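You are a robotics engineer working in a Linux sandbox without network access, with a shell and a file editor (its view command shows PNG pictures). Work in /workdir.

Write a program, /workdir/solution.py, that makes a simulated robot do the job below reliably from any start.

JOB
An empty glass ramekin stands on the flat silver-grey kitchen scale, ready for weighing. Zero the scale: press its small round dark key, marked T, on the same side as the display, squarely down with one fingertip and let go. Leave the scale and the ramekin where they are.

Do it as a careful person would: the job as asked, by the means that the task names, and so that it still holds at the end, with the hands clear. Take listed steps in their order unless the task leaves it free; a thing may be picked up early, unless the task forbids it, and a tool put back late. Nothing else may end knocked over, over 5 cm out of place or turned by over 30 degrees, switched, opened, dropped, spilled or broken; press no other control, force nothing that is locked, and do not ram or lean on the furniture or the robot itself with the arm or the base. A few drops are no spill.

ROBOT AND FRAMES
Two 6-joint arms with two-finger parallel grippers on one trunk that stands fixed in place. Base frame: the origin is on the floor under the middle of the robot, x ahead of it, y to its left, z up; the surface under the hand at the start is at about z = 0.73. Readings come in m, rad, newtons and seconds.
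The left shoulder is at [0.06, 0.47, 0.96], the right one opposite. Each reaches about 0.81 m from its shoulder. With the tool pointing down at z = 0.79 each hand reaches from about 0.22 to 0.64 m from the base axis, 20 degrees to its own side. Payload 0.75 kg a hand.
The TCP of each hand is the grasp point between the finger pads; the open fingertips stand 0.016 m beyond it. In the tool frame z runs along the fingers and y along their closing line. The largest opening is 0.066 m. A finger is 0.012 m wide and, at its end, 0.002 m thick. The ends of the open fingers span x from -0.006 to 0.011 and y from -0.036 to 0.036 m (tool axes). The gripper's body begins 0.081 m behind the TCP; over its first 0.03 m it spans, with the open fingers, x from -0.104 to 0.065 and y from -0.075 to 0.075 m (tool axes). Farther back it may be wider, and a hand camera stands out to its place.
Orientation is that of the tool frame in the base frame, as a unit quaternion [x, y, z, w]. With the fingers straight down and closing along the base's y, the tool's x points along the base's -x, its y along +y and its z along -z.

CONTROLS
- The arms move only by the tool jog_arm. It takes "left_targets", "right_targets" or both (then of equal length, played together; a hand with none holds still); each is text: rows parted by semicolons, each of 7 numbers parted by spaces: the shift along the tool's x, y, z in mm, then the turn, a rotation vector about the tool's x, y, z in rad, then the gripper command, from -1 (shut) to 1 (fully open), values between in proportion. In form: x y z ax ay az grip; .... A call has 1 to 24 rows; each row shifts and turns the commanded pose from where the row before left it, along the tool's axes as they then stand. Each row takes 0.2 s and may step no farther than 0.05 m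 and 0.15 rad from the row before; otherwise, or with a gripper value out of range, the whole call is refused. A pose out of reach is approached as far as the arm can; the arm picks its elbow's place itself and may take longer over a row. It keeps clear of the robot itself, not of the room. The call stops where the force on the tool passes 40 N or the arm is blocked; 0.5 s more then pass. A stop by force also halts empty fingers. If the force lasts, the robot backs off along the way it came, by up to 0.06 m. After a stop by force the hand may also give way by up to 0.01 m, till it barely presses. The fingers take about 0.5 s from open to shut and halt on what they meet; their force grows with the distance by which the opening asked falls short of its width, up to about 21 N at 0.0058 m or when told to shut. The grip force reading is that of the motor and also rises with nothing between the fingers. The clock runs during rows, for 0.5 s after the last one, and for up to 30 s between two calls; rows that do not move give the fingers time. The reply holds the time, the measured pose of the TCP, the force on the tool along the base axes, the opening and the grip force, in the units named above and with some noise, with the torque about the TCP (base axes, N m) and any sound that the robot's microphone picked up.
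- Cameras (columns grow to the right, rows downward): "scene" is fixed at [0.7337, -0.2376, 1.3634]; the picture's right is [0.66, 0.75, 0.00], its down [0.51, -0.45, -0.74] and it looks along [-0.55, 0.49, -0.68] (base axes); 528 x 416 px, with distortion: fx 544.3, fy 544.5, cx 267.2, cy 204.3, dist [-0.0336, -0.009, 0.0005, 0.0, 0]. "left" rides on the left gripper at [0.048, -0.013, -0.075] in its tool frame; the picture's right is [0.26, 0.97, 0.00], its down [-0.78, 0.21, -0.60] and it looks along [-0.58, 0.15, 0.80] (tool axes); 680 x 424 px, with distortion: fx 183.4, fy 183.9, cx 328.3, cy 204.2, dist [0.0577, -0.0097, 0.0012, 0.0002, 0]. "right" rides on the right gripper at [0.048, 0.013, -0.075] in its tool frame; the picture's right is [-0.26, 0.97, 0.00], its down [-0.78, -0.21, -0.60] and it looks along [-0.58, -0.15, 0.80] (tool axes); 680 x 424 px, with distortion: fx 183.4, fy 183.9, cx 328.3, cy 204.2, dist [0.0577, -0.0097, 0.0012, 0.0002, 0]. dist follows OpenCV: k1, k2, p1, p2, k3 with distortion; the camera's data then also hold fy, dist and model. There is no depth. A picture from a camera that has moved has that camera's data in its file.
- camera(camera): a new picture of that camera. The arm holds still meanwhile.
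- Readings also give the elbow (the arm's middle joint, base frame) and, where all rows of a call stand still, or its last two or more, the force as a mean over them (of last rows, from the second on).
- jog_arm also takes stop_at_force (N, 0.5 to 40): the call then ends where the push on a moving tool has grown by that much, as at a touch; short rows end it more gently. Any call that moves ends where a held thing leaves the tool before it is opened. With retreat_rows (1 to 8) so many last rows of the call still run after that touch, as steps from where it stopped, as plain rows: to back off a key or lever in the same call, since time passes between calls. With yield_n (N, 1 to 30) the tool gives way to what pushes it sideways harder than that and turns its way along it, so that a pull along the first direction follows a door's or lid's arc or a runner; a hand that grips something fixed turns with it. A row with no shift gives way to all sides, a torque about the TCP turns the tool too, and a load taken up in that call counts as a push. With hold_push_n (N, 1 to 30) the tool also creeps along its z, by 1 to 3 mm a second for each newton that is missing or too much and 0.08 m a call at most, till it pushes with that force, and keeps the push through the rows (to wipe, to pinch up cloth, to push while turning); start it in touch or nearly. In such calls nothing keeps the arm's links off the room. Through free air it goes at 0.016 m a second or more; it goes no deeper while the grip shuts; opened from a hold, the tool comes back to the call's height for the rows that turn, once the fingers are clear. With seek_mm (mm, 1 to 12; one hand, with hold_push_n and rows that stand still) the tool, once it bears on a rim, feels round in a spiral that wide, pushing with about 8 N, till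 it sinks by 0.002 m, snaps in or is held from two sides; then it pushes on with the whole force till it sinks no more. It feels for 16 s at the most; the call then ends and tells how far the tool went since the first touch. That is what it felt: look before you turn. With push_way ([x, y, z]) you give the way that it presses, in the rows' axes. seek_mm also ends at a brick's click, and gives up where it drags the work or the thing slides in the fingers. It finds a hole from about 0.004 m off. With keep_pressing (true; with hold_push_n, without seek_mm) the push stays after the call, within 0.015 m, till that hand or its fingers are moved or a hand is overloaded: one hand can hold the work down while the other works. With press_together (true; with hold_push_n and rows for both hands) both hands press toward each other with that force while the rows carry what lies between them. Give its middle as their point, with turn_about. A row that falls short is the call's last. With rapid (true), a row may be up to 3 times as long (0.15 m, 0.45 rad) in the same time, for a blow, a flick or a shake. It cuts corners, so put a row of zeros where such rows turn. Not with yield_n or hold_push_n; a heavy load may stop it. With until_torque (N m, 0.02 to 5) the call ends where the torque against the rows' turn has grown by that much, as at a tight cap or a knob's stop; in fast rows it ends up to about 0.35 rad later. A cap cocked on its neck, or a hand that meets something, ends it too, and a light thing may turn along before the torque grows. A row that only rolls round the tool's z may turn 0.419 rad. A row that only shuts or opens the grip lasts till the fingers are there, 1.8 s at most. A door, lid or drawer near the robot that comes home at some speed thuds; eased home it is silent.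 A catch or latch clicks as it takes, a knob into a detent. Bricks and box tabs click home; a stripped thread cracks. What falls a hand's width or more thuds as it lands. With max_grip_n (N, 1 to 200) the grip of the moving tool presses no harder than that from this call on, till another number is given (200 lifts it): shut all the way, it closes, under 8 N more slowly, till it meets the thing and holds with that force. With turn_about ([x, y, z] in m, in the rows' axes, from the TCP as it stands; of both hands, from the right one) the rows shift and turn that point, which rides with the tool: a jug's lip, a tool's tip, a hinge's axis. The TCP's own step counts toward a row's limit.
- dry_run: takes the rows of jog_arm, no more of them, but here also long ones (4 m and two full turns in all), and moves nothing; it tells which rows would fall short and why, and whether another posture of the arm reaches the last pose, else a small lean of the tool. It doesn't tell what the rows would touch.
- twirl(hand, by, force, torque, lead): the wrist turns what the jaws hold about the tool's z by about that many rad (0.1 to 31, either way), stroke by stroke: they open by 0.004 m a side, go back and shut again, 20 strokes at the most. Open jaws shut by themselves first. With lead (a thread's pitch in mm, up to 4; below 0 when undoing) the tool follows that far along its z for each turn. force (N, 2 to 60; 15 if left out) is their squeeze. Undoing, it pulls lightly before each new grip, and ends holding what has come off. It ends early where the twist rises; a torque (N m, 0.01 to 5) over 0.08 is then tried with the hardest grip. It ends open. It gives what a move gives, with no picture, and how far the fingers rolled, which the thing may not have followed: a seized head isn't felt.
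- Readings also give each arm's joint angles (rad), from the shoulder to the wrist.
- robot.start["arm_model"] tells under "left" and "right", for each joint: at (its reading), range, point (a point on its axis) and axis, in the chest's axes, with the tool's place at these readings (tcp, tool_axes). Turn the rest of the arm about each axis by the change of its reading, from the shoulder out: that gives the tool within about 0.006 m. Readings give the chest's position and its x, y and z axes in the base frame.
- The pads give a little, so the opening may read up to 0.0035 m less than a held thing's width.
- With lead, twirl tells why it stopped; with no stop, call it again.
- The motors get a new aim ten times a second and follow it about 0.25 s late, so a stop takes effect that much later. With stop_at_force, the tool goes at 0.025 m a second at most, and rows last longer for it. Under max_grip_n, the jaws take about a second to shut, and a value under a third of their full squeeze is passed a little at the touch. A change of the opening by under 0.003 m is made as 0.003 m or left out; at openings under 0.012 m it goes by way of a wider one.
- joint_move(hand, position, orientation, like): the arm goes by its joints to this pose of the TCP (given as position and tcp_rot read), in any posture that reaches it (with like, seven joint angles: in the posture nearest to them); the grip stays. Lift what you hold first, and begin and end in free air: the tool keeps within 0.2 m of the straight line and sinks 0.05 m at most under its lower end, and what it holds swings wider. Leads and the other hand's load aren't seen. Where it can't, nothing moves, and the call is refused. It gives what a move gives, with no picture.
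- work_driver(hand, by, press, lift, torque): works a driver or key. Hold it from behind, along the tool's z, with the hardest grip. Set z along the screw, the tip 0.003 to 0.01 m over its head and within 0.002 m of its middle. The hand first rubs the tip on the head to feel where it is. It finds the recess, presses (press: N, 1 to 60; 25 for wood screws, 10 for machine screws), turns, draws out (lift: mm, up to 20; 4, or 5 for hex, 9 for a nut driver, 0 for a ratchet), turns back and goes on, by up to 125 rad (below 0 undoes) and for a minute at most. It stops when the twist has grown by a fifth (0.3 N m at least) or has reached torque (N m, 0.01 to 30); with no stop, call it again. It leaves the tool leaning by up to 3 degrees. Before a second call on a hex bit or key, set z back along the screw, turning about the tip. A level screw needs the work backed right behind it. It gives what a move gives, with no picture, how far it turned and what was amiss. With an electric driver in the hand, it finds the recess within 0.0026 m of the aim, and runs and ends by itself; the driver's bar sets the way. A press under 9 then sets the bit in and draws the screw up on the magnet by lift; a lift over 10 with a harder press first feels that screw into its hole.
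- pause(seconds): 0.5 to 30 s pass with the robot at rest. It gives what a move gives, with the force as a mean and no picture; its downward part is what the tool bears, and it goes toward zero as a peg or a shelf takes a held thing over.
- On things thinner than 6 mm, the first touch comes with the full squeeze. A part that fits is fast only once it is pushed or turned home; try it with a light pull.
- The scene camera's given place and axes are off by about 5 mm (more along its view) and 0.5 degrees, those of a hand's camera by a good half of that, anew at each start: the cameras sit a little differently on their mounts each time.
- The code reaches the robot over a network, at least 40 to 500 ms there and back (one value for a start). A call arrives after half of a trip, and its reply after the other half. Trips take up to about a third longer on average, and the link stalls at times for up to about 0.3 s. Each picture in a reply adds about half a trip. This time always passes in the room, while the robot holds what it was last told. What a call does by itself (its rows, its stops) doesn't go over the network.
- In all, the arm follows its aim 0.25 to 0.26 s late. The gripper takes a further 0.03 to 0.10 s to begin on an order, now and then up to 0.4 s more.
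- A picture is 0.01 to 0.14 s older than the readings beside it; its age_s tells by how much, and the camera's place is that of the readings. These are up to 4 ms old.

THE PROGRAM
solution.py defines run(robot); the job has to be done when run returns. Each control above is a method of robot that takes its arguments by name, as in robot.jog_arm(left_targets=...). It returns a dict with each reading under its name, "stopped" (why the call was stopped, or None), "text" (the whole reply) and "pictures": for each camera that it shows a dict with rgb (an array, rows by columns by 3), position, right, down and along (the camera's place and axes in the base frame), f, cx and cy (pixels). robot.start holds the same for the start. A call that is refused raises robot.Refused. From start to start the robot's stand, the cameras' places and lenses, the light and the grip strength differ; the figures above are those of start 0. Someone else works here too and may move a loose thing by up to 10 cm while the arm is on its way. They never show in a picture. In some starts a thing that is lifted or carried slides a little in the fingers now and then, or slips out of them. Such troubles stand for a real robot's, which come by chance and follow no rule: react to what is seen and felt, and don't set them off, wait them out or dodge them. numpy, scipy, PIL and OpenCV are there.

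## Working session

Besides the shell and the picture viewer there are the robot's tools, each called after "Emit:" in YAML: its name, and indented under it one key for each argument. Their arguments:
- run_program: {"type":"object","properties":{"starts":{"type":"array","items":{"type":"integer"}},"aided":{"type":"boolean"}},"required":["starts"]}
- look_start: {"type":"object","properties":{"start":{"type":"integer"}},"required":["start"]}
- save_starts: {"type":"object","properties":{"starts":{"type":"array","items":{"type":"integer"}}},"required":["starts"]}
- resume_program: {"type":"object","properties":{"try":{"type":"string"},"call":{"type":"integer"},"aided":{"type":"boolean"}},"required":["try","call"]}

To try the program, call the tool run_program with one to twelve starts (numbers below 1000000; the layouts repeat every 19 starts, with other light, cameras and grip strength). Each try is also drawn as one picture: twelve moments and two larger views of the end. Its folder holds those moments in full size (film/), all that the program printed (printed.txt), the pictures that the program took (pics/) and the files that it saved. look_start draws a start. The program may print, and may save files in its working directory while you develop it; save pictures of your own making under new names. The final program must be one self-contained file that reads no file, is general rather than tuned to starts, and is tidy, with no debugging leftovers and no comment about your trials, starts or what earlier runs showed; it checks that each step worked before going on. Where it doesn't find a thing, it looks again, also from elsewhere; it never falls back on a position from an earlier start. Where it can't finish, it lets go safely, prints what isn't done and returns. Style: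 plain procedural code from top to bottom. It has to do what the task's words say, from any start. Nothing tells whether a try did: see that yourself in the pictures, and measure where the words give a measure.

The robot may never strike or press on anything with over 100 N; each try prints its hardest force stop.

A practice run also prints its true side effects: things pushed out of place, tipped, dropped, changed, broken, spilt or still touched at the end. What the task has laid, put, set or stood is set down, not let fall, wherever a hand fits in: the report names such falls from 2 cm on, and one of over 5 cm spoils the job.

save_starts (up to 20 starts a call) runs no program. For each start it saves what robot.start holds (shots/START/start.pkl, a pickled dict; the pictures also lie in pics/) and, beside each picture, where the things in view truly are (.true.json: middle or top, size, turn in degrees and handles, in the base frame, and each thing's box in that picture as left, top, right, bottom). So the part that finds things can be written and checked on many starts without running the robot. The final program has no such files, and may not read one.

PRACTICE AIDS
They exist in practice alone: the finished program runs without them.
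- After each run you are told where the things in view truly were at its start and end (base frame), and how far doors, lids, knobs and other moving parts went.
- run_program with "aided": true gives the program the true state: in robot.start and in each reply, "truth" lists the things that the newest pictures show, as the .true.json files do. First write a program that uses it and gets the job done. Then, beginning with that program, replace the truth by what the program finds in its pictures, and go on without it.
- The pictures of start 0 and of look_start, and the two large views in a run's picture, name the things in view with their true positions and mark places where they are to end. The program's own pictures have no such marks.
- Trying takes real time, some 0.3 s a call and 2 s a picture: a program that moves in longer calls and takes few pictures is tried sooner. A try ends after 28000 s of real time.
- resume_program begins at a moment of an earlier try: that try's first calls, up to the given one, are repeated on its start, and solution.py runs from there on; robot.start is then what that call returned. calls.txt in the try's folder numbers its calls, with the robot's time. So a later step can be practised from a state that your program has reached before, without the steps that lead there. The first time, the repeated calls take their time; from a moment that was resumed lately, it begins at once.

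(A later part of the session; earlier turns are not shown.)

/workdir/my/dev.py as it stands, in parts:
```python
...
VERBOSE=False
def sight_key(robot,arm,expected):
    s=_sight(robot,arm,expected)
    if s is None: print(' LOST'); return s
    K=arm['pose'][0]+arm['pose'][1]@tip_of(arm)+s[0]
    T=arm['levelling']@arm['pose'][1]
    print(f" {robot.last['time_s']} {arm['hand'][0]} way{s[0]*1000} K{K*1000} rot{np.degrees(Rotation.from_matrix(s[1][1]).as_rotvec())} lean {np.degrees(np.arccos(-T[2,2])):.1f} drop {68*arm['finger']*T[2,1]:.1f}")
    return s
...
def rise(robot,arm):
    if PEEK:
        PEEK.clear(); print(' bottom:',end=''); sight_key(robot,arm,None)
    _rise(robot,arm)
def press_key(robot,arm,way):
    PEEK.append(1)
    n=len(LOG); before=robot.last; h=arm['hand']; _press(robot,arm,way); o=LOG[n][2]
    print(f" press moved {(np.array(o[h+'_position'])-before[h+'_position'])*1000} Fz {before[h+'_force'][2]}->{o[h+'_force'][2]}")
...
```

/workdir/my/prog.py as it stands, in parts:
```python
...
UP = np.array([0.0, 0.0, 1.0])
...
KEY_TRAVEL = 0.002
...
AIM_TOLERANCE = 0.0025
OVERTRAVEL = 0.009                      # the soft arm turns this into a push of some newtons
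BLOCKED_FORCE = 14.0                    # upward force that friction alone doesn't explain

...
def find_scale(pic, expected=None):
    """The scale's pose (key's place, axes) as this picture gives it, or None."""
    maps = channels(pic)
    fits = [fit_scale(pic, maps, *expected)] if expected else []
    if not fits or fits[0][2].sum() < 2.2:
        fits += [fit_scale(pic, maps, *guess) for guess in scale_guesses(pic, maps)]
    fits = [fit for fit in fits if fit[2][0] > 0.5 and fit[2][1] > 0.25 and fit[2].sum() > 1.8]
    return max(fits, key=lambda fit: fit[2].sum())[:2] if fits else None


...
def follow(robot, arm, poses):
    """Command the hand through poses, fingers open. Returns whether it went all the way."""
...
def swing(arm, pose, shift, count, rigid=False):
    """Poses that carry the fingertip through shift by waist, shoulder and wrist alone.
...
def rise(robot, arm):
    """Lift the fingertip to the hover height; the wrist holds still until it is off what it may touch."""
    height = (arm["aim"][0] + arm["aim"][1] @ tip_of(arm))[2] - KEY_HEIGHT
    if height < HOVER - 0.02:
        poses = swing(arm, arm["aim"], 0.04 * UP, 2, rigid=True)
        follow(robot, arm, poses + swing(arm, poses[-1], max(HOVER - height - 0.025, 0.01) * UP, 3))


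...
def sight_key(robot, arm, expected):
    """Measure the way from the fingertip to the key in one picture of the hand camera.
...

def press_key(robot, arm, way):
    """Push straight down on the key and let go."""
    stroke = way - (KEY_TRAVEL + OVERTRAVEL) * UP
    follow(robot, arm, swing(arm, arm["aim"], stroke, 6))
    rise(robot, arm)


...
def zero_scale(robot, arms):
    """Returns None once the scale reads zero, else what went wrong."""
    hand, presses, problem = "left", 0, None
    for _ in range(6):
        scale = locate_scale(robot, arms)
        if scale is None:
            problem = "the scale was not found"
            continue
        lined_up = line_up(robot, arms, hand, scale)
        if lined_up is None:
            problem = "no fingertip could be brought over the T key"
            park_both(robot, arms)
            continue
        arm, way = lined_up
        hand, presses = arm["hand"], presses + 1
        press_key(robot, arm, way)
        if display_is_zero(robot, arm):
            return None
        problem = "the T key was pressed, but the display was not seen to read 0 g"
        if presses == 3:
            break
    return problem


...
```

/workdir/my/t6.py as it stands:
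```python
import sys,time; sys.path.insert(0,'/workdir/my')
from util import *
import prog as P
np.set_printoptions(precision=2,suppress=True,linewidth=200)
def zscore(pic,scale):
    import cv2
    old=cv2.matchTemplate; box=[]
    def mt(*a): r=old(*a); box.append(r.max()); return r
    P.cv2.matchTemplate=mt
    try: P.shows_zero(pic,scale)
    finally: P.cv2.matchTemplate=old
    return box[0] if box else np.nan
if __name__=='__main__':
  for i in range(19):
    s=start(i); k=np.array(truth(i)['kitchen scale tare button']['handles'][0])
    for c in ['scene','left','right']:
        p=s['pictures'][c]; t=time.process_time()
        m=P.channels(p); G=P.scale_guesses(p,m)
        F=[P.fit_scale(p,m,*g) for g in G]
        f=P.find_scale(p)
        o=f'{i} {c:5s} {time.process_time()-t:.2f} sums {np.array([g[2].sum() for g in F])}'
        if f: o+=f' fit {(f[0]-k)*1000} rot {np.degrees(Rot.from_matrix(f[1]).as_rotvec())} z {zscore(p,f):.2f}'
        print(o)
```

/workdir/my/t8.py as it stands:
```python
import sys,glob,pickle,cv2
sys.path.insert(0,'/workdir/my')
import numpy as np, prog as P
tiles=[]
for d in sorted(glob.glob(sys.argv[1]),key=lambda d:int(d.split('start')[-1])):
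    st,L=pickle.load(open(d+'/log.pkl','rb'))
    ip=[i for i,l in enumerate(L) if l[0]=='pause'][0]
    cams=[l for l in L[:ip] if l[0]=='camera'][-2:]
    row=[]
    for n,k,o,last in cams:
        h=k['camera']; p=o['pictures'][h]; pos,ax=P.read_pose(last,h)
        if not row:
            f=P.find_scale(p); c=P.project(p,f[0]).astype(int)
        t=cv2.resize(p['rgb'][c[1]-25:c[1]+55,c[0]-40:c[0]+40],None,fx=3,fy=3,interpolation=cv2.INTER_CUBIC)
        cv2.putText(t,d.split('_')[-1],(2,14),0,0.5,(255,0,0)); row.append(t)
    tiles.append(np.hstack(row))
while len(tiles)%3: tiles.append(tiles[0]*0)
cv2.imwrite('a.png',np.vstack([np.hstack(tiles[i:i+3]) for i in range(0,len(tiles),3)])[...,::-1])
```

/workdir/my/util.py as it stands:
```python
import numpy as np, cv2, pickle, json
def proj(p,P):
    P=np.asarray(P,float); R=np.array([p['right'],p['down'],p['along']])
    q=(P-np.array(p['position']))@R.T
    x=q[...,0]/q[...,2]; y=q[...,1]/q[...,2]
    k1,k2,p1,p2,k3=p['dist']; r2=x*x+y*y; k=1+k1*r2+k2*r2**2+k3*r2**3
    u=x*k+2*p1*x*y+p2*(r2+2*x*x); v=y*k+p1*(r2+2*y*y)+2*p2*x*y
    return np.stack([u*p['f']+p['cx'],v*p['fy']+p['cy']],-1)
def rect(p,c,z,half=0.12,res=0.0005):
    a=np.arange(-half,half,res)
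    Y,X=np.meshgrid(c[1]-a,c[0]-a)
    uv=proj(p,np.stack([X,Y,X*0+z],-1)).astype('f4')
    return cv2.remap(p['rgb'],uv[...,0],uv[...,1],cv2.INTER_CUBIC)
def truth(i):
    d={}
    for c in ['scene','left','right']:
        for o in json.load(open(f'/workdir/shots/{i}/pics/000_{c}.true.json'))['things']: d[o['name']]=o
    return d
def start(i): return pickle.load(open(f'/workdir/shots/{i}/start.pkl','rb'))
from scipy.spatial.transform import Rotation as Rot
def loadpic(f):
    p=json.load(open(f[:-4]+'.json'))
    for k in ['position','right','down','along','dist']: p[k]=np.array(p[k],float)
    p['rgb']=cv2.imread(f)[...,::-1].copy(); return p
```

View /workdir/my/a.png

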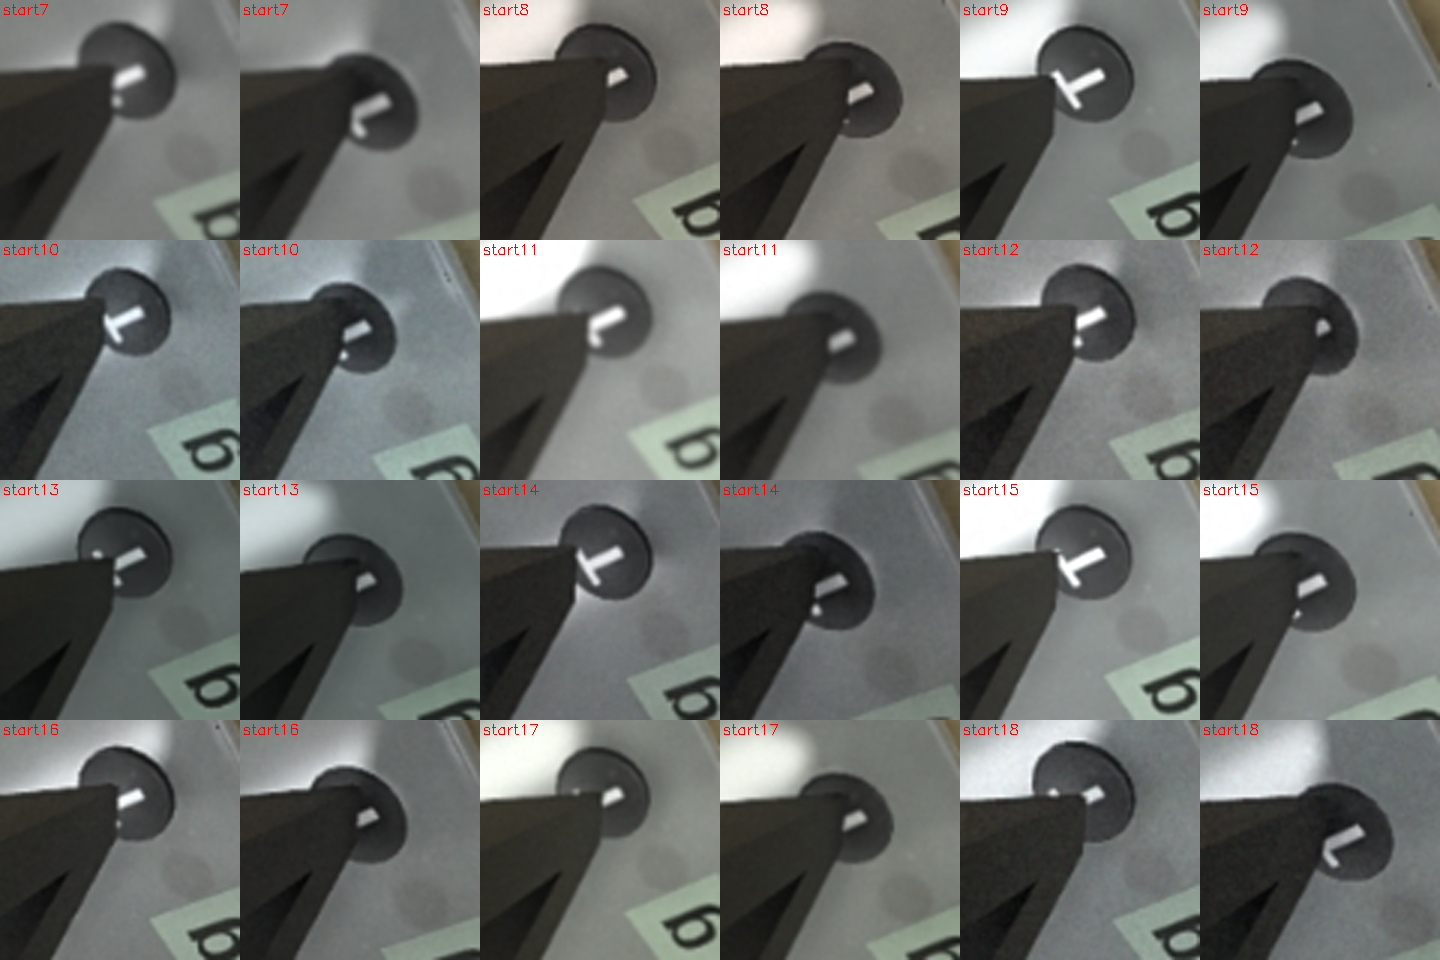

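View /workdir/runs/007_start18/film.png

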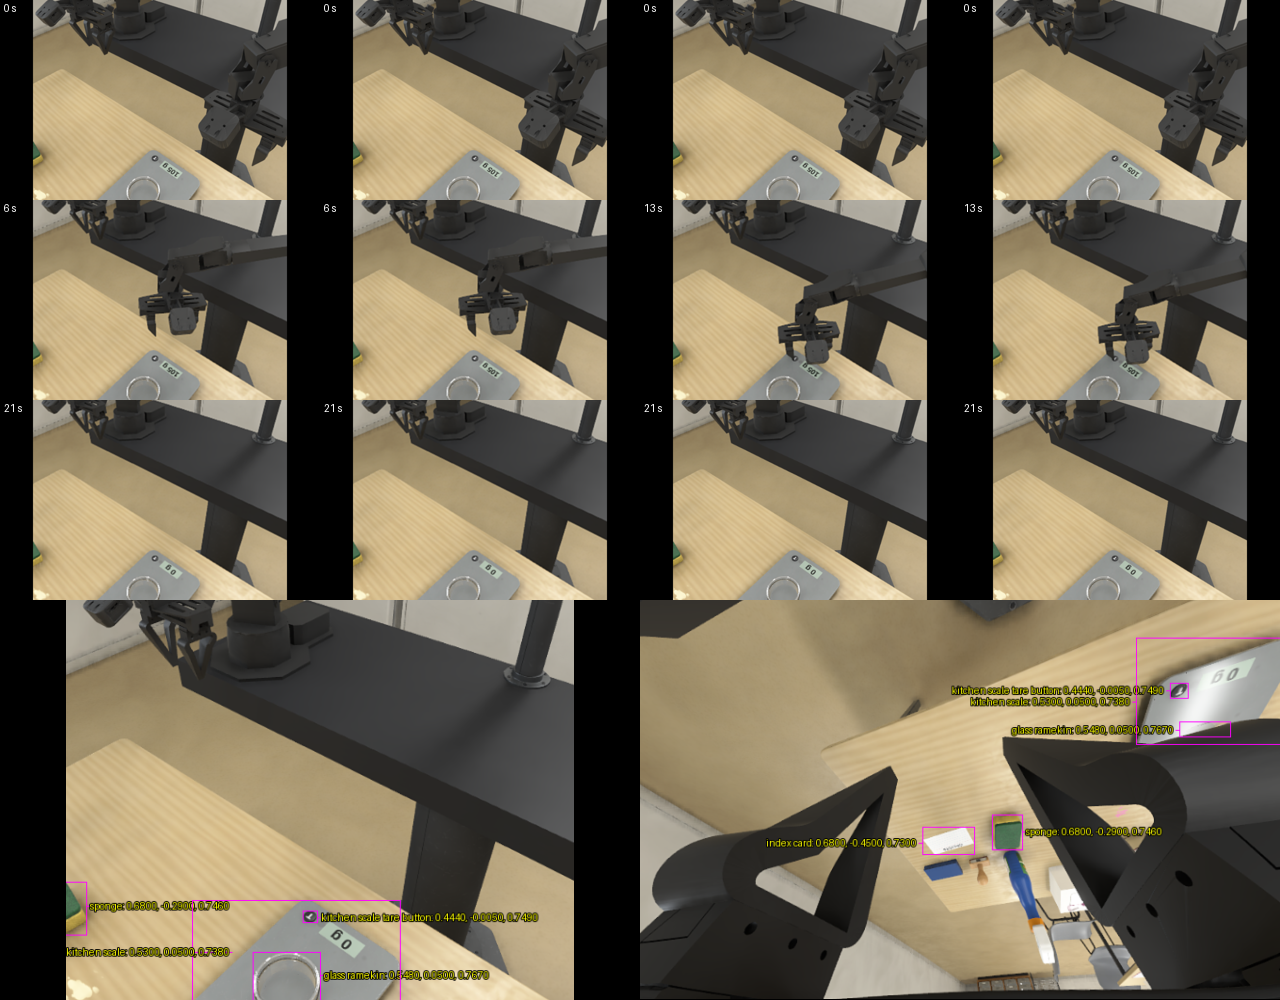

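```bash
cd /workdir && python - <<'E'
s=open('my/prog.py').read()
s=s.replace('''    """Push straight down on the key and let go."""
    stroke = way - (KEY_TRAVEL + OVERTRAVEL) * UP
    follow(robot, arm, swing(arm, arm["aim"], stroke, 6))
    rise(robot, arm)
''','''    """Push straight down on the key and let go. Past the touch the wrist holds still, so as not to drag."""
    poses = swing(arm, arm["aim"], way - KEY_TRAVEL * UP, 4)
    follow(robot, arm, poses + swing(arm, poses[-1], -overtravel * UP, 2, rigid=True))
    rise(robot, arm)
''').replace('def press_key(robot, arm, way):','def press_key(robot, arm, way, overtravel):')
s=s.replace('''OVERTRAVEL = 0.009                      # the soft arm turns this into a push of some newtons
''','''OVERTRAVELS = (0.009, 0.012, 0.015)     # press by press; the soft arm gives about 1 N for each mm
''')
s=s.replace('''        hand, presses = arm["hand"], presses + 1
        press_key(robot, arm, way)
''','''        press_key(robot, arm, way, OVERTRAVELS[presses])
        hand, presses = arm["hand"], presses + 1
''').replace('if presses == 3:','if presses == len(OVERTRAVELS):')
s=s.replace('''    fits = [fit for fit in fits if fit[2][0] > 0.5 and fit[2][1] > 0.25 and fit[2].sum() > 1.8]
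''','''    fits = [fit for fit in fits if fit[2][:2].min() > 0.3 and fit[2].sum() > 1.9]
''')
open('my/prog.py','w').write(s)
d=open('my/dev.py').read()
d=d.replace("sight_key(robot,arm,None)","sight_key(robot,arm,LAST[0])").replace("    K=arm['pose'][0]","    LAST[:]=[s[1]]\n    K=arm['pose'][0]").replace("LOG=[]","LOG=[]; LAST=[]")
d=d.replace("def press_key(robot,arm,way):","def press_key(robot,arm,way,ov):").replace("_press(robot,arm,way)","_press(robot,arm,way,ov)")
d=d.replace("    print(f\" {robot.last['time_s']}","    if VERBOSE or s[0][2]>-0.017: print(f\" {robot.last['time_s']}")
open('my/dev.py','w').write(d)
E
cat my/prog.py my/dev.py > solution.py; python -c "import solution"; python my/t6.py | grep -c fit;  python my/t6.py | grep scene | grep -c fit
```

```text
39
19
```

Emit:
run_program:
  starts: [7,18,1234,40511,77777,250003,612345,999001]

```text
start 7: the program ran to its end; ended at 22 s after 18 calls; force stops 0; side effects: none; picture: runs/008_start7/film.png
truly, at the start (base frame, m): kitchen scale tare button middle [0.494, -0.005, 0.749], slid to -0.0 (shut 0.0, open 0.002); glass ramekin middle [0.598, 0.05, 0.767], turned -90.0 degrees; kitchen scale middle [0.58, 0.05, 0.738], turned -90.0 degrees
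truly, at the end (base frame, m): kitchen scale tare button middle [0.494, -0.005, 0.749], slid to -0.0 (shut 0.0, open 0.002); glass ramekin middle [0.598, 0.05, 0.767], turned -90.0 degrees; kitchen scale middle [0.58, 0.05, 0.738], turned -90.0 degrees
truly, parts that move: kitchen scale tare button slides from 0 (shut) to 2 (open) mm: -0 at the start, -0 to 2 on the way, -0 at the end; dial turns from 0 (shut) to 355 (open) degrees: 0 at the start, 0 to 0 on the way, 0 at the end
 11.5 l way[ -0.3   0.4 -10.4] K[495.3  -2.7 749.2] rot[ 1.4 -0.4  2.2] lean 8.9 drop 10.3
 bottom: 13.5 l way[-0.4 -0.   1.9] K[496.3  -3.  749.8] rot[ 0.9 -1.2  2.4] lean 8.2 drop 9.5
 press moved [  1.1   0.1 -11.7] Fz 3.9->11.4
 zero? True 183.4
Done: the scale reads 0 g.

start 18: the program ran to its end; ended at 21 s after 18 calls; force stops 0; side effects: none; picture: runs/008_start18/film.png
truly, at the start (base frame, m): kitchen scale tare button middle [0.444, -0.005, 0.749], slid to -0.0 (shut 0.0, open 0.002); glass ramekin middle [0.548, 0.05, 0.767], turned -90.0 degrees; kitchen scale middle [0.53, 0.05, 0.738], turned -90.0 degrees; sponge middle [0.68, -0.29, 0.746]; buttercream tub lid middle [0.7, 0.425, 0.772], turned -150.0 degrees; side plate middle [0.77, 0.19, 0.739], turned -90.0 degrees; buttercream tub middle [0.7, 0.425, 0.751], turned -150.0 degrees; index card middle [0.68, -0.45, 0.73], turned -86.0 degrees
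truly, at the end (base frame, m): kitchen scale tare button middle [0.444, -0.005, 0.749], slid to -0.0 (shut 0.0, open 0.002); glass ramekin middle [0.548, 0.05, 0.767], turned -90.0 degrees; sponge middle [0.68, -0.29, 0.746]; kitchen scale middle [0.53, 0.05, 0.738], turned -90.0 degrees; buttercream tub lid middle [0.7, 0.425, 0.772], turned -150.0 degrees; buttercream tub middle [0.7, 0.425, 0.751], turned -150.0 degrees; index card middle [0.68, -0.45, 0.73], turned -86.0 degrees
truly, parts that move: kitchen scale tare button slides from 0 (shut) to 2 (open) mm: -0 at the start, -0 to 2 on the way, -0 at the end; dial turns from 0 (shut) to 355 (open) degrees: 0 at the start, 0 to 0 on the way, 0 at the end
 10.9 l way[  0.7   0.7 -12.3] K[444.6   5.3 751.7] rot[-1.8  4.7  3.7] lean 1.9 drop 2.0
 bottom: 12.9 l way[-0.1  1.5  2.8] K[445.4   5.7 752.6] rot[-2.   4.6  4.2] lean 2.0 drop 2.2
 press moved [  1.5  -0.5 -14.4] Fz 3.7->8.7
 zero? True 183.4
Done: the scale reads 0 g.

start 1234: the program ran to its end; ended at 29 s after 18 calls; force stops 0; side effects: none; picture: runs/008_start1234/film.png
truly, at the start (base frame, m): kitchen scale tare button middle [0.444, -0.005, 0.749], slid to -0.0 (shut 0.0, open 0.002); glass ramekin middle [0.548, 0.05, 0.767], turned -90.0 degrees; kitchen scale middle [0.53, 0.05, 0.738], turned -90.0 degrees; sponge middle [0.68, -0.29, 0.746]; side plate middle [0.77, 0.19, 0.739], turned -90.0 degrees; buttercream tub lid middle [0.7, 0.425, 0.772], turned -150.0 degrees
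truly, at the end (base frame, m): kitchen scale tare button middle [0.444, -0.005, 0.749], slid to -0.0 (shut 0.0, open 0.002); glass ramekin middle [0.548, 0.05, 0.767], turned -90.0 degrees; kitchen scale middle [0.53, 0.05, 0.738], turned -90.0 degrees; sponge middle [0.68, -0.29, 0.746]; buttercream tub lid middle [0.7, 0.425, 0.772], turned -150.0 degrees; buttercream tub middle [0.7, 0.425, 0.751], turned -150.0 degrees; index card middle [0.68, -0.45, 0.73], turned -86.0 degrees
truly, parts that move: kitchen scale tare button slides from 0 (shut) to 2 (open) mm: -0 at the start, -0 to 2 on the way, -0 at the end; dial turns from 0 (shut) to 355 (open) degrees: 0 at the start, 0 to 0 on the way, 0 at the end
 16.0 l way[  0.8   0.8 -12.3] K[444.8   5.5 751.8] rot[-2.1  4.6  4.4] lean 1.6 drop 1.8
 bottom: 18.8 l way[0.9 0.5 2.5] K[445.4   5.4 752.6] rot[-2.3  5.1  4.7] lean 1.7 drop 1.5
 press moved [  0.6   0.1 -13.7] Fz 4.3->14.1
 zero? True 183.4
Done: the scale reads 0 g.

start 40511: the program ran to its end; ended at 21 s after 18 calls; force stops 0; side effects: none; picture: runs/008_start40511/film.png
truly, at the start (base frame, m): kitchen scale tare button middle [0.394, 0.045, 0.749], slid to -0.0 (shut 0.0, open 0.002); glass ramekin middle [0.498, 0.1, 0.767], turned -90.0 degrees; kitchen scale middle [0.48, 0.1, 0.738], turned -90.0 degrees; sponge middle [0.63, -0.24, 0.746]
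truly, at the end (base frame, m): kitchen scale tare button middle [0.394, 0.045, 0.749], slid to -0.0 (shut 0.0, open 0.002); glass ramekin middle [0.498, 0.1, 0.767], turned -90.0 degrees; kitchen scale middle [0.48, 0.1, 0.738], turned -90.0 degrees; sponge middle [0.63, -0.24, 0.746]; index card middle [0.63, -0.4, 0.73], turned -86.0 degrees; buttercream tub lid middle [0.65, 0.475, 0.772], turned -150.0 degrees; buttercream tub middle [0.65, 0.475, 0.751], turned -150.0 degrees
truly, parts that move: kitchen scale tare button slides from 0 (shut) to 2 (open) mm: -0 at the start, -0 to 2 on the way, -0 at the end; dial turns from 0 (shut) to 355 (open) degrees: 0 at the start, 0 to 0 on the way, 0 at the end
 11.3 l way[  0.4   0.3 -12.6] K[394.4  46.  752.8] rot[-1.3  1.2  2.5] lean 0.5 drop -0.5
 bottom: 13.2 l way[-0.3  1.1  3. ] K[394.7  46.2 753.6] rot[-1.6  1.   2.7] lean 0.6 drop -0.7
 press moved [  1.   -0.6 -14.8] Fz 5.1->11.5
 zero? True 183.4
Done: the scale reads 0 g.

start 77777: the program ran to its end; ended at 22 s after 20 calls; force stops 0; side effects: none; picture: runs/008_start77777/film.png
truly, at the start (base frame, m): kitchen scale tare button middle [0.494, -0.005, 0.749], slid to -0.0 (shut 0.0, open 0.002); glass ramekin middle [0.598, 0.05, 0.767], turned -90.0 degrees; kitchen scale middle [0.58, 0.05, 0.738], turned -90.0 degrees
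truly, at the end (base frame, m): kitchen scale tare button middle [0.494, -0.005, 0.749], slid to -0.0 (shut 0.0, open 0.002); glass ramekin middle [0.598, 0.05, 0.767], turned -90.0 degrees; kitchen scale middle [0.58, 0.05, 0.738], turned -90.0 degrees
truly, parts that move: kitchen scale tare button slides from 0 (shut) to 2 (open) mm: -0 at the start, -0 to 2 on the way, -0 at the end; dial turns from 0 (shut) to 355 (open) degrees: 0 at the start, 0 to 0 on the way, 0 at the end
 11.4 r way[  1.1   0.  -10. ] K[493.5  -5.2 748.1] rot[-0.6 -1.5 -0.4] lean 6.1 drop 7.1
 bottom: LOST
 press moved [  1.8   1.5 -12.6] Fz 2.5->7.9
 zero? True 183.4
Done: the scale reads 0 g.

start 250003: the program ran to its end; ended at 22 s after 18 calls; force stops 0; side effects: none; picture: runs/008_start250003/film.png
truly, at the start (base frame, m): kitchen scale tare button middle [0.494, -0.005, 0.749], slid to -0.0 (shut 0.0, open 0.002); glass ramekin middle [0.598, 0.05, 0.767], turned -90.0 degrees; kitchen scale middle [0.58, 0.05, 0.738], turned -90.0 degrees; buttercream tub lid middle [0.75, 0.425, 0.772], turned -150.0 degrees; buttercream tub middle [0.75, 0.425, 0.751], turned -150.0 degrees
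truly, at the end (base frame, m): kitchen scale tare button middle [0.494, -0.005, 0.749], slid to -0.0 (shut 0.0, open 0.002); glass ramekin middle [0.598, 0.05, 0.767], turned -90.0 degrees; kitchen scale middle [0.58, 0.05, 0.738], turned -90.0 degrees
truly, parts that move: kitchen scale tare button slides from 0 (shut) to 2 (open) mm: -0 at the start, -0 to 2 on the way, -0 at the end; dial turns from 0 (shut) to 355 (open) degrees: 0 at the start, 0 to 0 on the way, 0 at the end
 11.5 l way[ 2.  -0.9 -7. ] K[495.5  -4.1 753.3] rot[-2.6  1.   6. ] lean 6.6 drop 7.7
 bottom: 13.6 l way[-0.8  0.9  2.1] K[496.3  -4.2 753.2] rot[-2.8  0.5  6.3] lean 7.3 drop 8.3
 press moved [ 3.5 -1.8 -9.9] Fz 3.9->10.6
 zero? True 183.4
Done: the scale reads 0 g.

start 612345: the program ran to its end; ended at 22 s after 18 calls; force stops 0; side effects: none; picture: runs/008_start612345/film.png
truly, at the start (base frame, m): kitchen scale tare button middle [0.444, -0.005, 0.749], slid to -0.0 (shut 0.0, open 0.002); glass ramekin middle [0.548, 0.05, 0.767], turned -90.0 degrees; kitchen scale middle [0.53, 0.05, 0.738], turned -90.0 degrees; sponge middle [0.68, -0.29, 0.746]; buttercream tub lid middle [0.7, 0.425, 0.772], turned -150.0 degrees
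truly, at the end (base frame, m): kitchen scale tare button middle [0.444, -0.005, 0.749], slid to -0.0 (shut 0.0, open 0.002); glass ramekin middle [0.548, 0.05, 0.767], turned -90.0 degrees; kitchen scale middle [0.53, 0.05, 0.738], turned -90.0 degrees; sponge middle [0.68, -0.29, 0.746]; buttercream tub lid middle [0.7, 0.425, 0.772], turned -150.0 degrees; buttercream tub middle [0.7, 0.425, 0.751], turned -150.0 degrees; index card middle [0.68, -0.45, 0.73], turned -86.0 degrees
truly, parts that move: kitchen scale tare button slides from 0 (shut) to 2 (open) mm: -0 at the start, -0 to 2 on the way, -0 at the end; dial turns from 0 (shut) to 355 (open) degrees: 0 at the start, 0 to 0 on the way, 0 at the end
 11.8 l way[ -1.5   1.9 -12.2] K[442.9  -5.8 749.9] rot[ 0.3 -0.7  0.6] lean 0.3 drop 0.3
 bottom: 13.9 l way[0.9 0.2 2.5] K[443.5  -5.7 750.5] rot[-0.1 -1.1  0.8] lean 0.8 drop -0.9
 press moved [ -1.8   1.8 -13.9] Fz 3.6->10.3
 zero? True 183.4
Done: the scale reads 0 g.

start 999001: the program ran to its end; ended at 26 s after 18 calls; force stops 0; side effects: none; picture: runs/008_start999001/film.png
truly, at the start (base frame, m): kitchen scale tare button middle [0.394, 0.045, 0.749], slid to -0.0 (shut 0.0, open 0.002); glass ramekin middle [0.498, 0.1, 0.767], turned -90.0 degrees; kitchen scale middle [0.48, 0.1, 0.738], turned -90.0 degrees; side plate middle [0.72, 0.24, 0.739], turned -90.0 degrees; buttercream tub lid middle [0.65, 0.475, 0.772], turned -150.0 degrees; buttercream tub middle [0.65, 0.475, 0.751], turned -150.0 degrees; sponge middle [0.63, -0.24, 0.746]
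truly, at the end (base frame, m): kitchen scale tare button middle [0.394, 0.045, 0.749], slid to -0.0 (shut 0.0, open 0.002); glass ramekin middle [0.498, 0.1, 0.767], turned -90.0 degrees; kitchen scale middle [0.48, 0.1, 0.738], turned -90.0 degrees; sponge middle [0.63, -0.24, 0.746]; index card middle [0.63, -0.4, 0.73], turned -86.0 degrees; buttercream tub lid middle [0.65, 0.475, 0.772], turned -150.0 degrees; buttercream tub middle [0.65, 0.475, 0.751], turned -150.0 degrees
truly, parts that move: kitchen scale tare button slides from 0 (shut) to 2 (open) mm: -0 at the start, -0 to 2 on the way, -0 at the end; dial turns from 0 (shut) to 355 (open) degrees: 0 at the start, 0 to 0 on the way, 0 at the end
 14.1 l way[ 0.7 -0.4 -9.6] K[390.1  38.2 752.4] rot[-1.9 -1.4 -2.6] lean 1.1 drop -1.4
 bottom: 16.6 l way[ 1.3 -1.2  2.6] K[390.5  38.  752.7] rot[-2.3 -1.7 -2.3] lean 2.0 drop -2.4
 press moved [ -0.1   0.4 -11.7] Fz 4.2->14.2
 zero? True 183.4
Done: the scale reads 0 g.
```

View /workdir/runs/008_start77777/film.png

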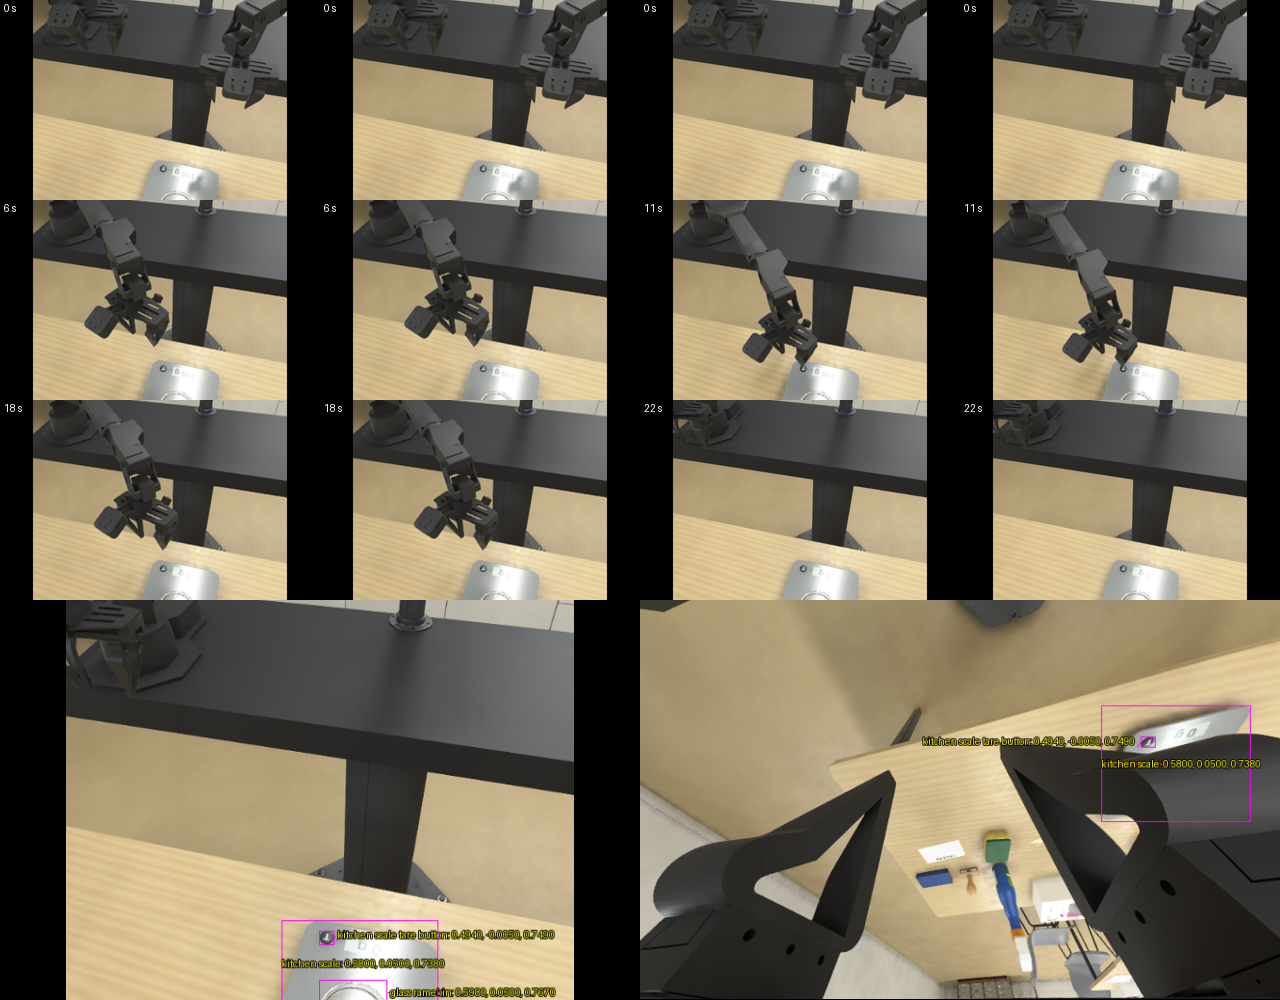

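```bash
cd /workdir && cut -c1-150 runs/008_start77777/calls.txt; ls runs/008_start77777/pics runs/008_start77777/film; cd my; python t8.py '/workdir/runs/008*'
```

```text
1 0.1 s camera
2 0.3 s camera
3 0.6 s camera
4 3.2 s jog_arm
5 5.6 s jog_arm
6 5.6 s camera
7 6.9 s jog_arm
8 7.0 s camera
9 8.4 s jog_arm
10 8.5 s camera
11 9.9 s jog_arm
12 10.0 s camera
13 11.4 s jog_arm
14 11.6 s camera
15 13.7 s jog_arm
16 13.8 s camera
17 15.8 s jog_arm
18 18.4 s pause
19 18.5 s camera
20 21.9 s jog_arm
runs/008_start77777/film:
00_0s.png
01_0s.png
02_0s.png
03_0s.png
04_6s.png
05_6s.png
06_11s.png
07_11s.png
08_18s.png
09_18s.png
10_22s.png
11_22s.png

runs/008_start77777/pics:
000_left.json
000_left.png
000_right.json
000_right.png
000_scene.json
000_scene.png
001_scene.json
001_scene.png
002_left.json
002_left.png
003_right.json
003_right.png
007_right.json
007_right.png
009_right.json
009_right.png
011_right.json
011_right.png
013_right.json
013_right.png
016_right.json
016_right.png
018_right.json
018_right.png
022_right.json
022_right.png
```

View /workdir/my/a.png

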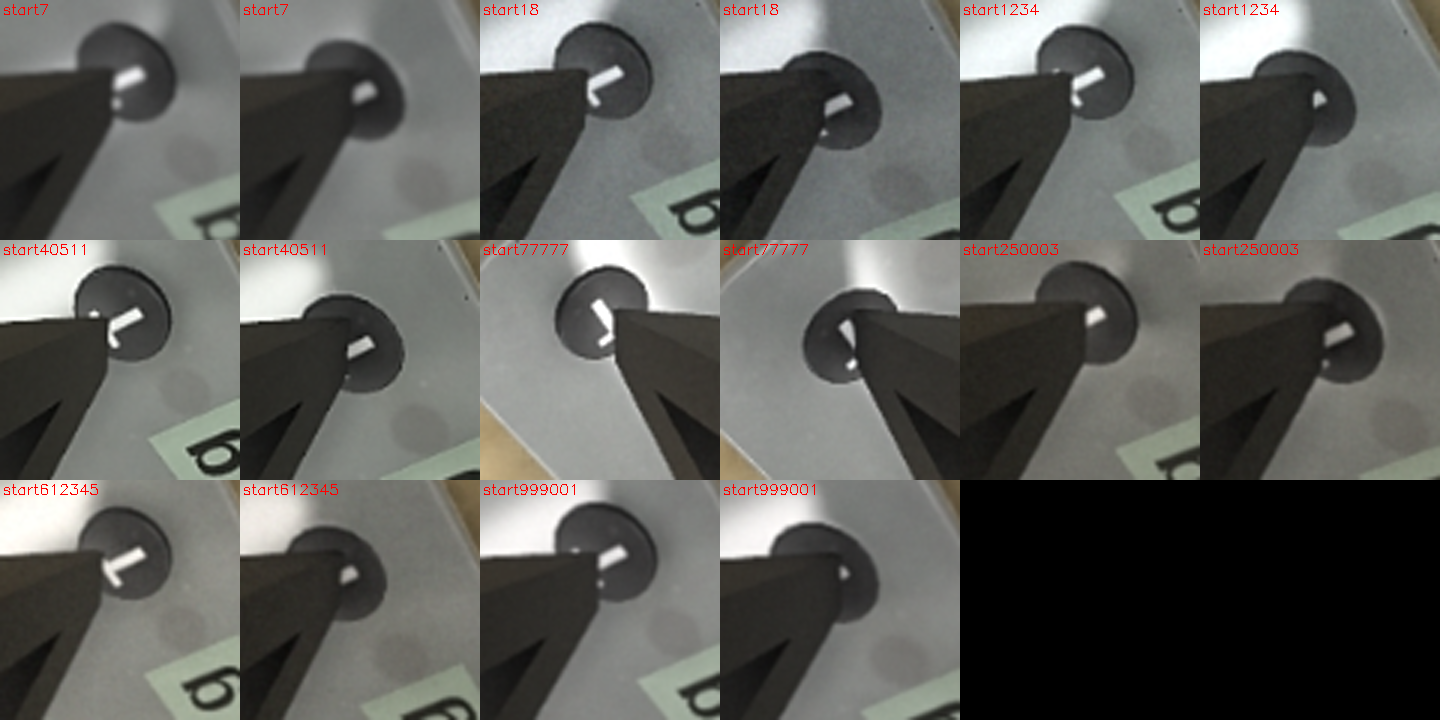

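```bash
cd /workdir/runs/008_start77777/pics && python -c "
import cv2,numpy as np
I=[cv2.imread(f) for f in ['002_left.png','007_right.png','016_right.png','018_right.png']]
s=cv2.imread('001_scene.png'); s=cv2.resize(s[300:416,230:416],(680,424),interpolation=cv2.INTER_CUBIC)
cv2.imwrite('/workdir/my/a.png',np.vstack([np.hstack([s,I[0]]),np.hstack(I[1:3]),np.hstack([I[3],cv2.imread('022_right.png')])]))"
```

```text
(no output)
```

View /workdir/my/a.png

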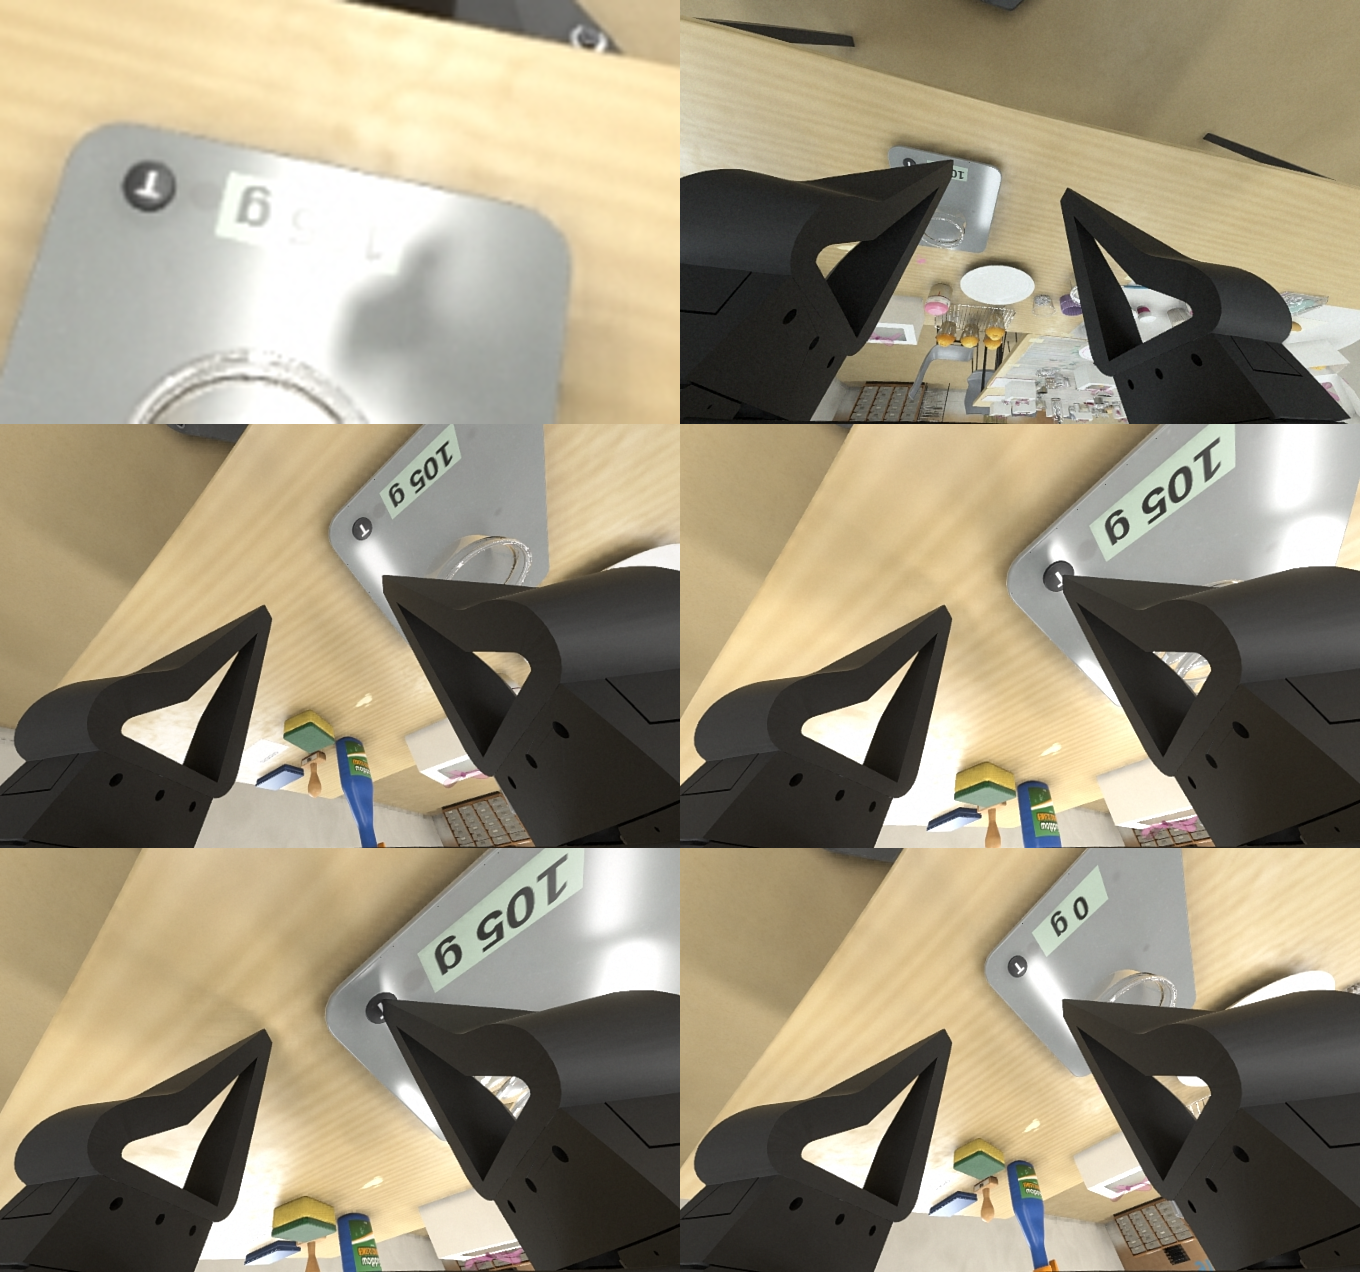

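Emit:
save_starts:
  starts: [19,20,21,22,23,24,25,26,27,28,29,30,31,32,33,34,35,36,37,38]

```text
shots/19: start.pkl, pics/000_scene.true.json, pics/000_right.true.json, pics/000_left.true.json
shots/20: start.pkl, pics/000_scene.true.json, pics/000_right.true.json, pics/000_left.true.json
shots/21: start.pkl, pics/000_scene.true.json, pics/000_right.true.json, pics/000_left.true.json
shots/22: start.pkl, pics/000_scene.true.json, pics/000_right.true.json, pics/000_left.true.json
shots/23: start.pkl, pics/000_scene.true.json, pics/000_right.true.json, pics/000_left.true.json
shots/24: start.pkl, pics/000_scene.true.json, pics/000_right.true.json, pics/000_left.true.json
shots/25: start.pkl, pics/000_scene.true.json, pics/000_right.true.json, pics/000_left.true.json
shots/26: start.pkl, pics/000_scene.true.json, pics/000_right.true.json, pics/000_left.true.json
shots/27: start.pkl, pics/000_scene.true.json, pics/000_right.true.json, pics/000_left.true.json
shots/28: start.pkl, pics/000_scene.true.json, pics/000_right.true.json, pics/000_left.true.json
shots/29: start.pkl, pics/000_scene.true.json, pics/000_right.true.json, pics/000_left.true.json
shots/30: start.pkl, pics/000_scene.true.json, pics/000_right.true.json, pics/000_left.true.json
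shots/31: start.pkl, pics/000_scene.true.json, pics/000_right.true.json, pics/000_left.true.json
shots/32: start.pkl, pics/000_scene.true.json, pics/000_right.true.json, pics/000_left.true.json
shots/33: start.pkl, pics/000_scene.true.json, pics/000_right.true.json, pics/000_left.true.json
shots/34: start.pkl, pics/000_scene.true.json, pics/000_right.true.json, pics/000_left.true.json
shots/35: start.pkl, pics/000_scene.true.json, pics/000_right.true.json, pics/000_left.true.json
shots/36: start.pkl, pics/000_scene.true.json, pics/000_right.true.json, pics/000_left.true.json
shots/37: start.pkl, pics/000_scene.true.json, pics/000_right.true.json, pics/000_left.true.json
shots/38: start.pkl, pics/000_scene.true.json, pics/000_right.true.json, pics/000_left.true.json
```

Emit:
save_starts:
  starts: [39,40,41,42,43,44,45,46,47,48,49,50,51,52,53,54,55,56,57,58]

```text
shots/39: start.pkl, pics/000_scene.true.json, pics/000_right.true.json, pics/000_left.true.json
shots/40: start.pkl, pics/000_scene.true.json, pics/000_right.true.json, pics/000_left.true.json
shots/41: start.pkl, pics/000_scene.true.json, pics/000_right.true.json, pics/000_left.true.json
shots/42: start.pkl, pics/000_scene.true.json, pics/000_right.true.json, pics/000_left.true.json
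shots/43: start.pkl, pics/000_scene.true.json, pics/000_right.true.json, pics/000_left.true.json
shots/44: start.pkl, pics/000_scene.true.json, pics/000_right.true.json, pics/000_left.true.json
shots/45: start.pkl, pics/000_scene.true.json, pics/000_right.true.json, pics/000_left.true.json
shots/46: start.pkl, pics/000_scene.true.json, pics/000_right.true.json, pics/000_left.true.json
shots/47: start.pkl, pics/000_scene.true.json, pics/000_right.true.json, pics/000_left.true.json
shots/48: start.pkl, pics/000_scene.true.json, pics/000_right.true.json, pics/000_left.true.json
shots/49: start.pkl, pics/000_scene.true.json, pics/000_right.true.json, pics/000_left.true.json
shots/50: start.pkl, pics/000_scene.true.json, pics/000_right.true.json, pics/000_left.true.json
shots/51: start.pkl, pics/000_scene.true.json, pics/000_right.true.json, pics/000_left.true.json
shots/52: start.pkl, pics/000_scene.true.json, pics/000_right.true.json, pics/000_left.true.json
shots/53: start.pkl, pics/000_scene.true.json, pics/000_right.true.json, pics/000_left.true.json
shots/54: start.pkl, pics/000_scene.true.json, pics/000_right.true.json, pics/000_left.true.json
shots/55: start.pkl, pics/000_scene.true.json, pics/000_right.true.json, pics/000_left.true.json
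shots/56: start.pkl, pics/000_scene.true.json, pics/000_right.true.json, pics/000_left.true.json
shots/57: start.pkl, pics/000_scene.true.json, pics/000_right.true.json, pics/000_left.true.json
shots/58: start.pkl, pics/000_scene.true.json, pics/000_right.true.json, pics/000_left.true.json
```

Emit:
save_starts:
  starts: [59,60,61,62,63,64,65,66,67,68,69,70,71,72,73,74,75,76,77,78]

```text
shots/59: start.pkl, pics/000_scene.true.json, pics/000_right.true.json, pics/000_left.true.json
shots/60: start.pkl, pics/000_scene.true.json, pics/000_right.true.json, pics/000_left.true.json
shots/61: start.pkl, pics/000_scene.true.json, pics/000_right.true.json, pics/000_left.true.json
shots/62: start.pkl, pics/000_scene.true.json, pics/000_right.true.json, pics/000_left.true.json
shots/63: start.pkl, pics/000_scene.true.json, pics/000_right.true.json, pics/000_left.true.json
shots/64: start.pkl, pics/000_scene.true.json, pics/000_right.true.json, pics/000_left.true.json
shots/65: start.pkl, pics/000_scene.true.json, pics/000_right.true.json, pics/000_left.true.json
shots/66: start.pkl, pics/000_scene.true.json, pics/000_right.true.json, pics/000_left.true.json
shots/67: start.pkl, pics/000_scene.true.json, pics/000_right.true.json, pics/000_left.true.json
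shots/68: start.pkl, pics/000_scene.true.json, pics/000_right.true.json, pics/000_left.true.json
shots/69: start.pkl, pics/000_scene.true.json, pics/000_right.true.json, pics/000_left.true.json
shots/70: start.pkl, pics/000_scene.true.json, pics/000_right.true.json, pics/000_left.true.json
shots/71: start.pkl, pics/000_scene.true.json, pics/000_right.true.json, pics/000_left.true.json
shots/72: start.pkl, pics/000_scene.true.json, pics/000_right.true.json, pics/000_left.true.json
shots/73: start.pkl, pics/000_scene.true.json, pics/000_right.true.json, pics/000_left.true.json
shots/74: start.pkl, pics/000_scene.true.json, pics/000_right.true.json, pics/000_left.true.json
shots/75: start.pkl, pics/000_scene.true.json, pics/000_right.true.json, pics/000_left.true.json
shots/76: start.pkl, pics/000_scene.true.json, pics/000_right.true.json, pics/000_left.true.json
shots/77: start.pkl, pics/000_scene.true.json, pics/000_right.true.json, pics/000_left.true.json
shots/78: start.pkl, pics/000_scene.true.json, pics/000_right.true.json, pics/000_left.true.json
```

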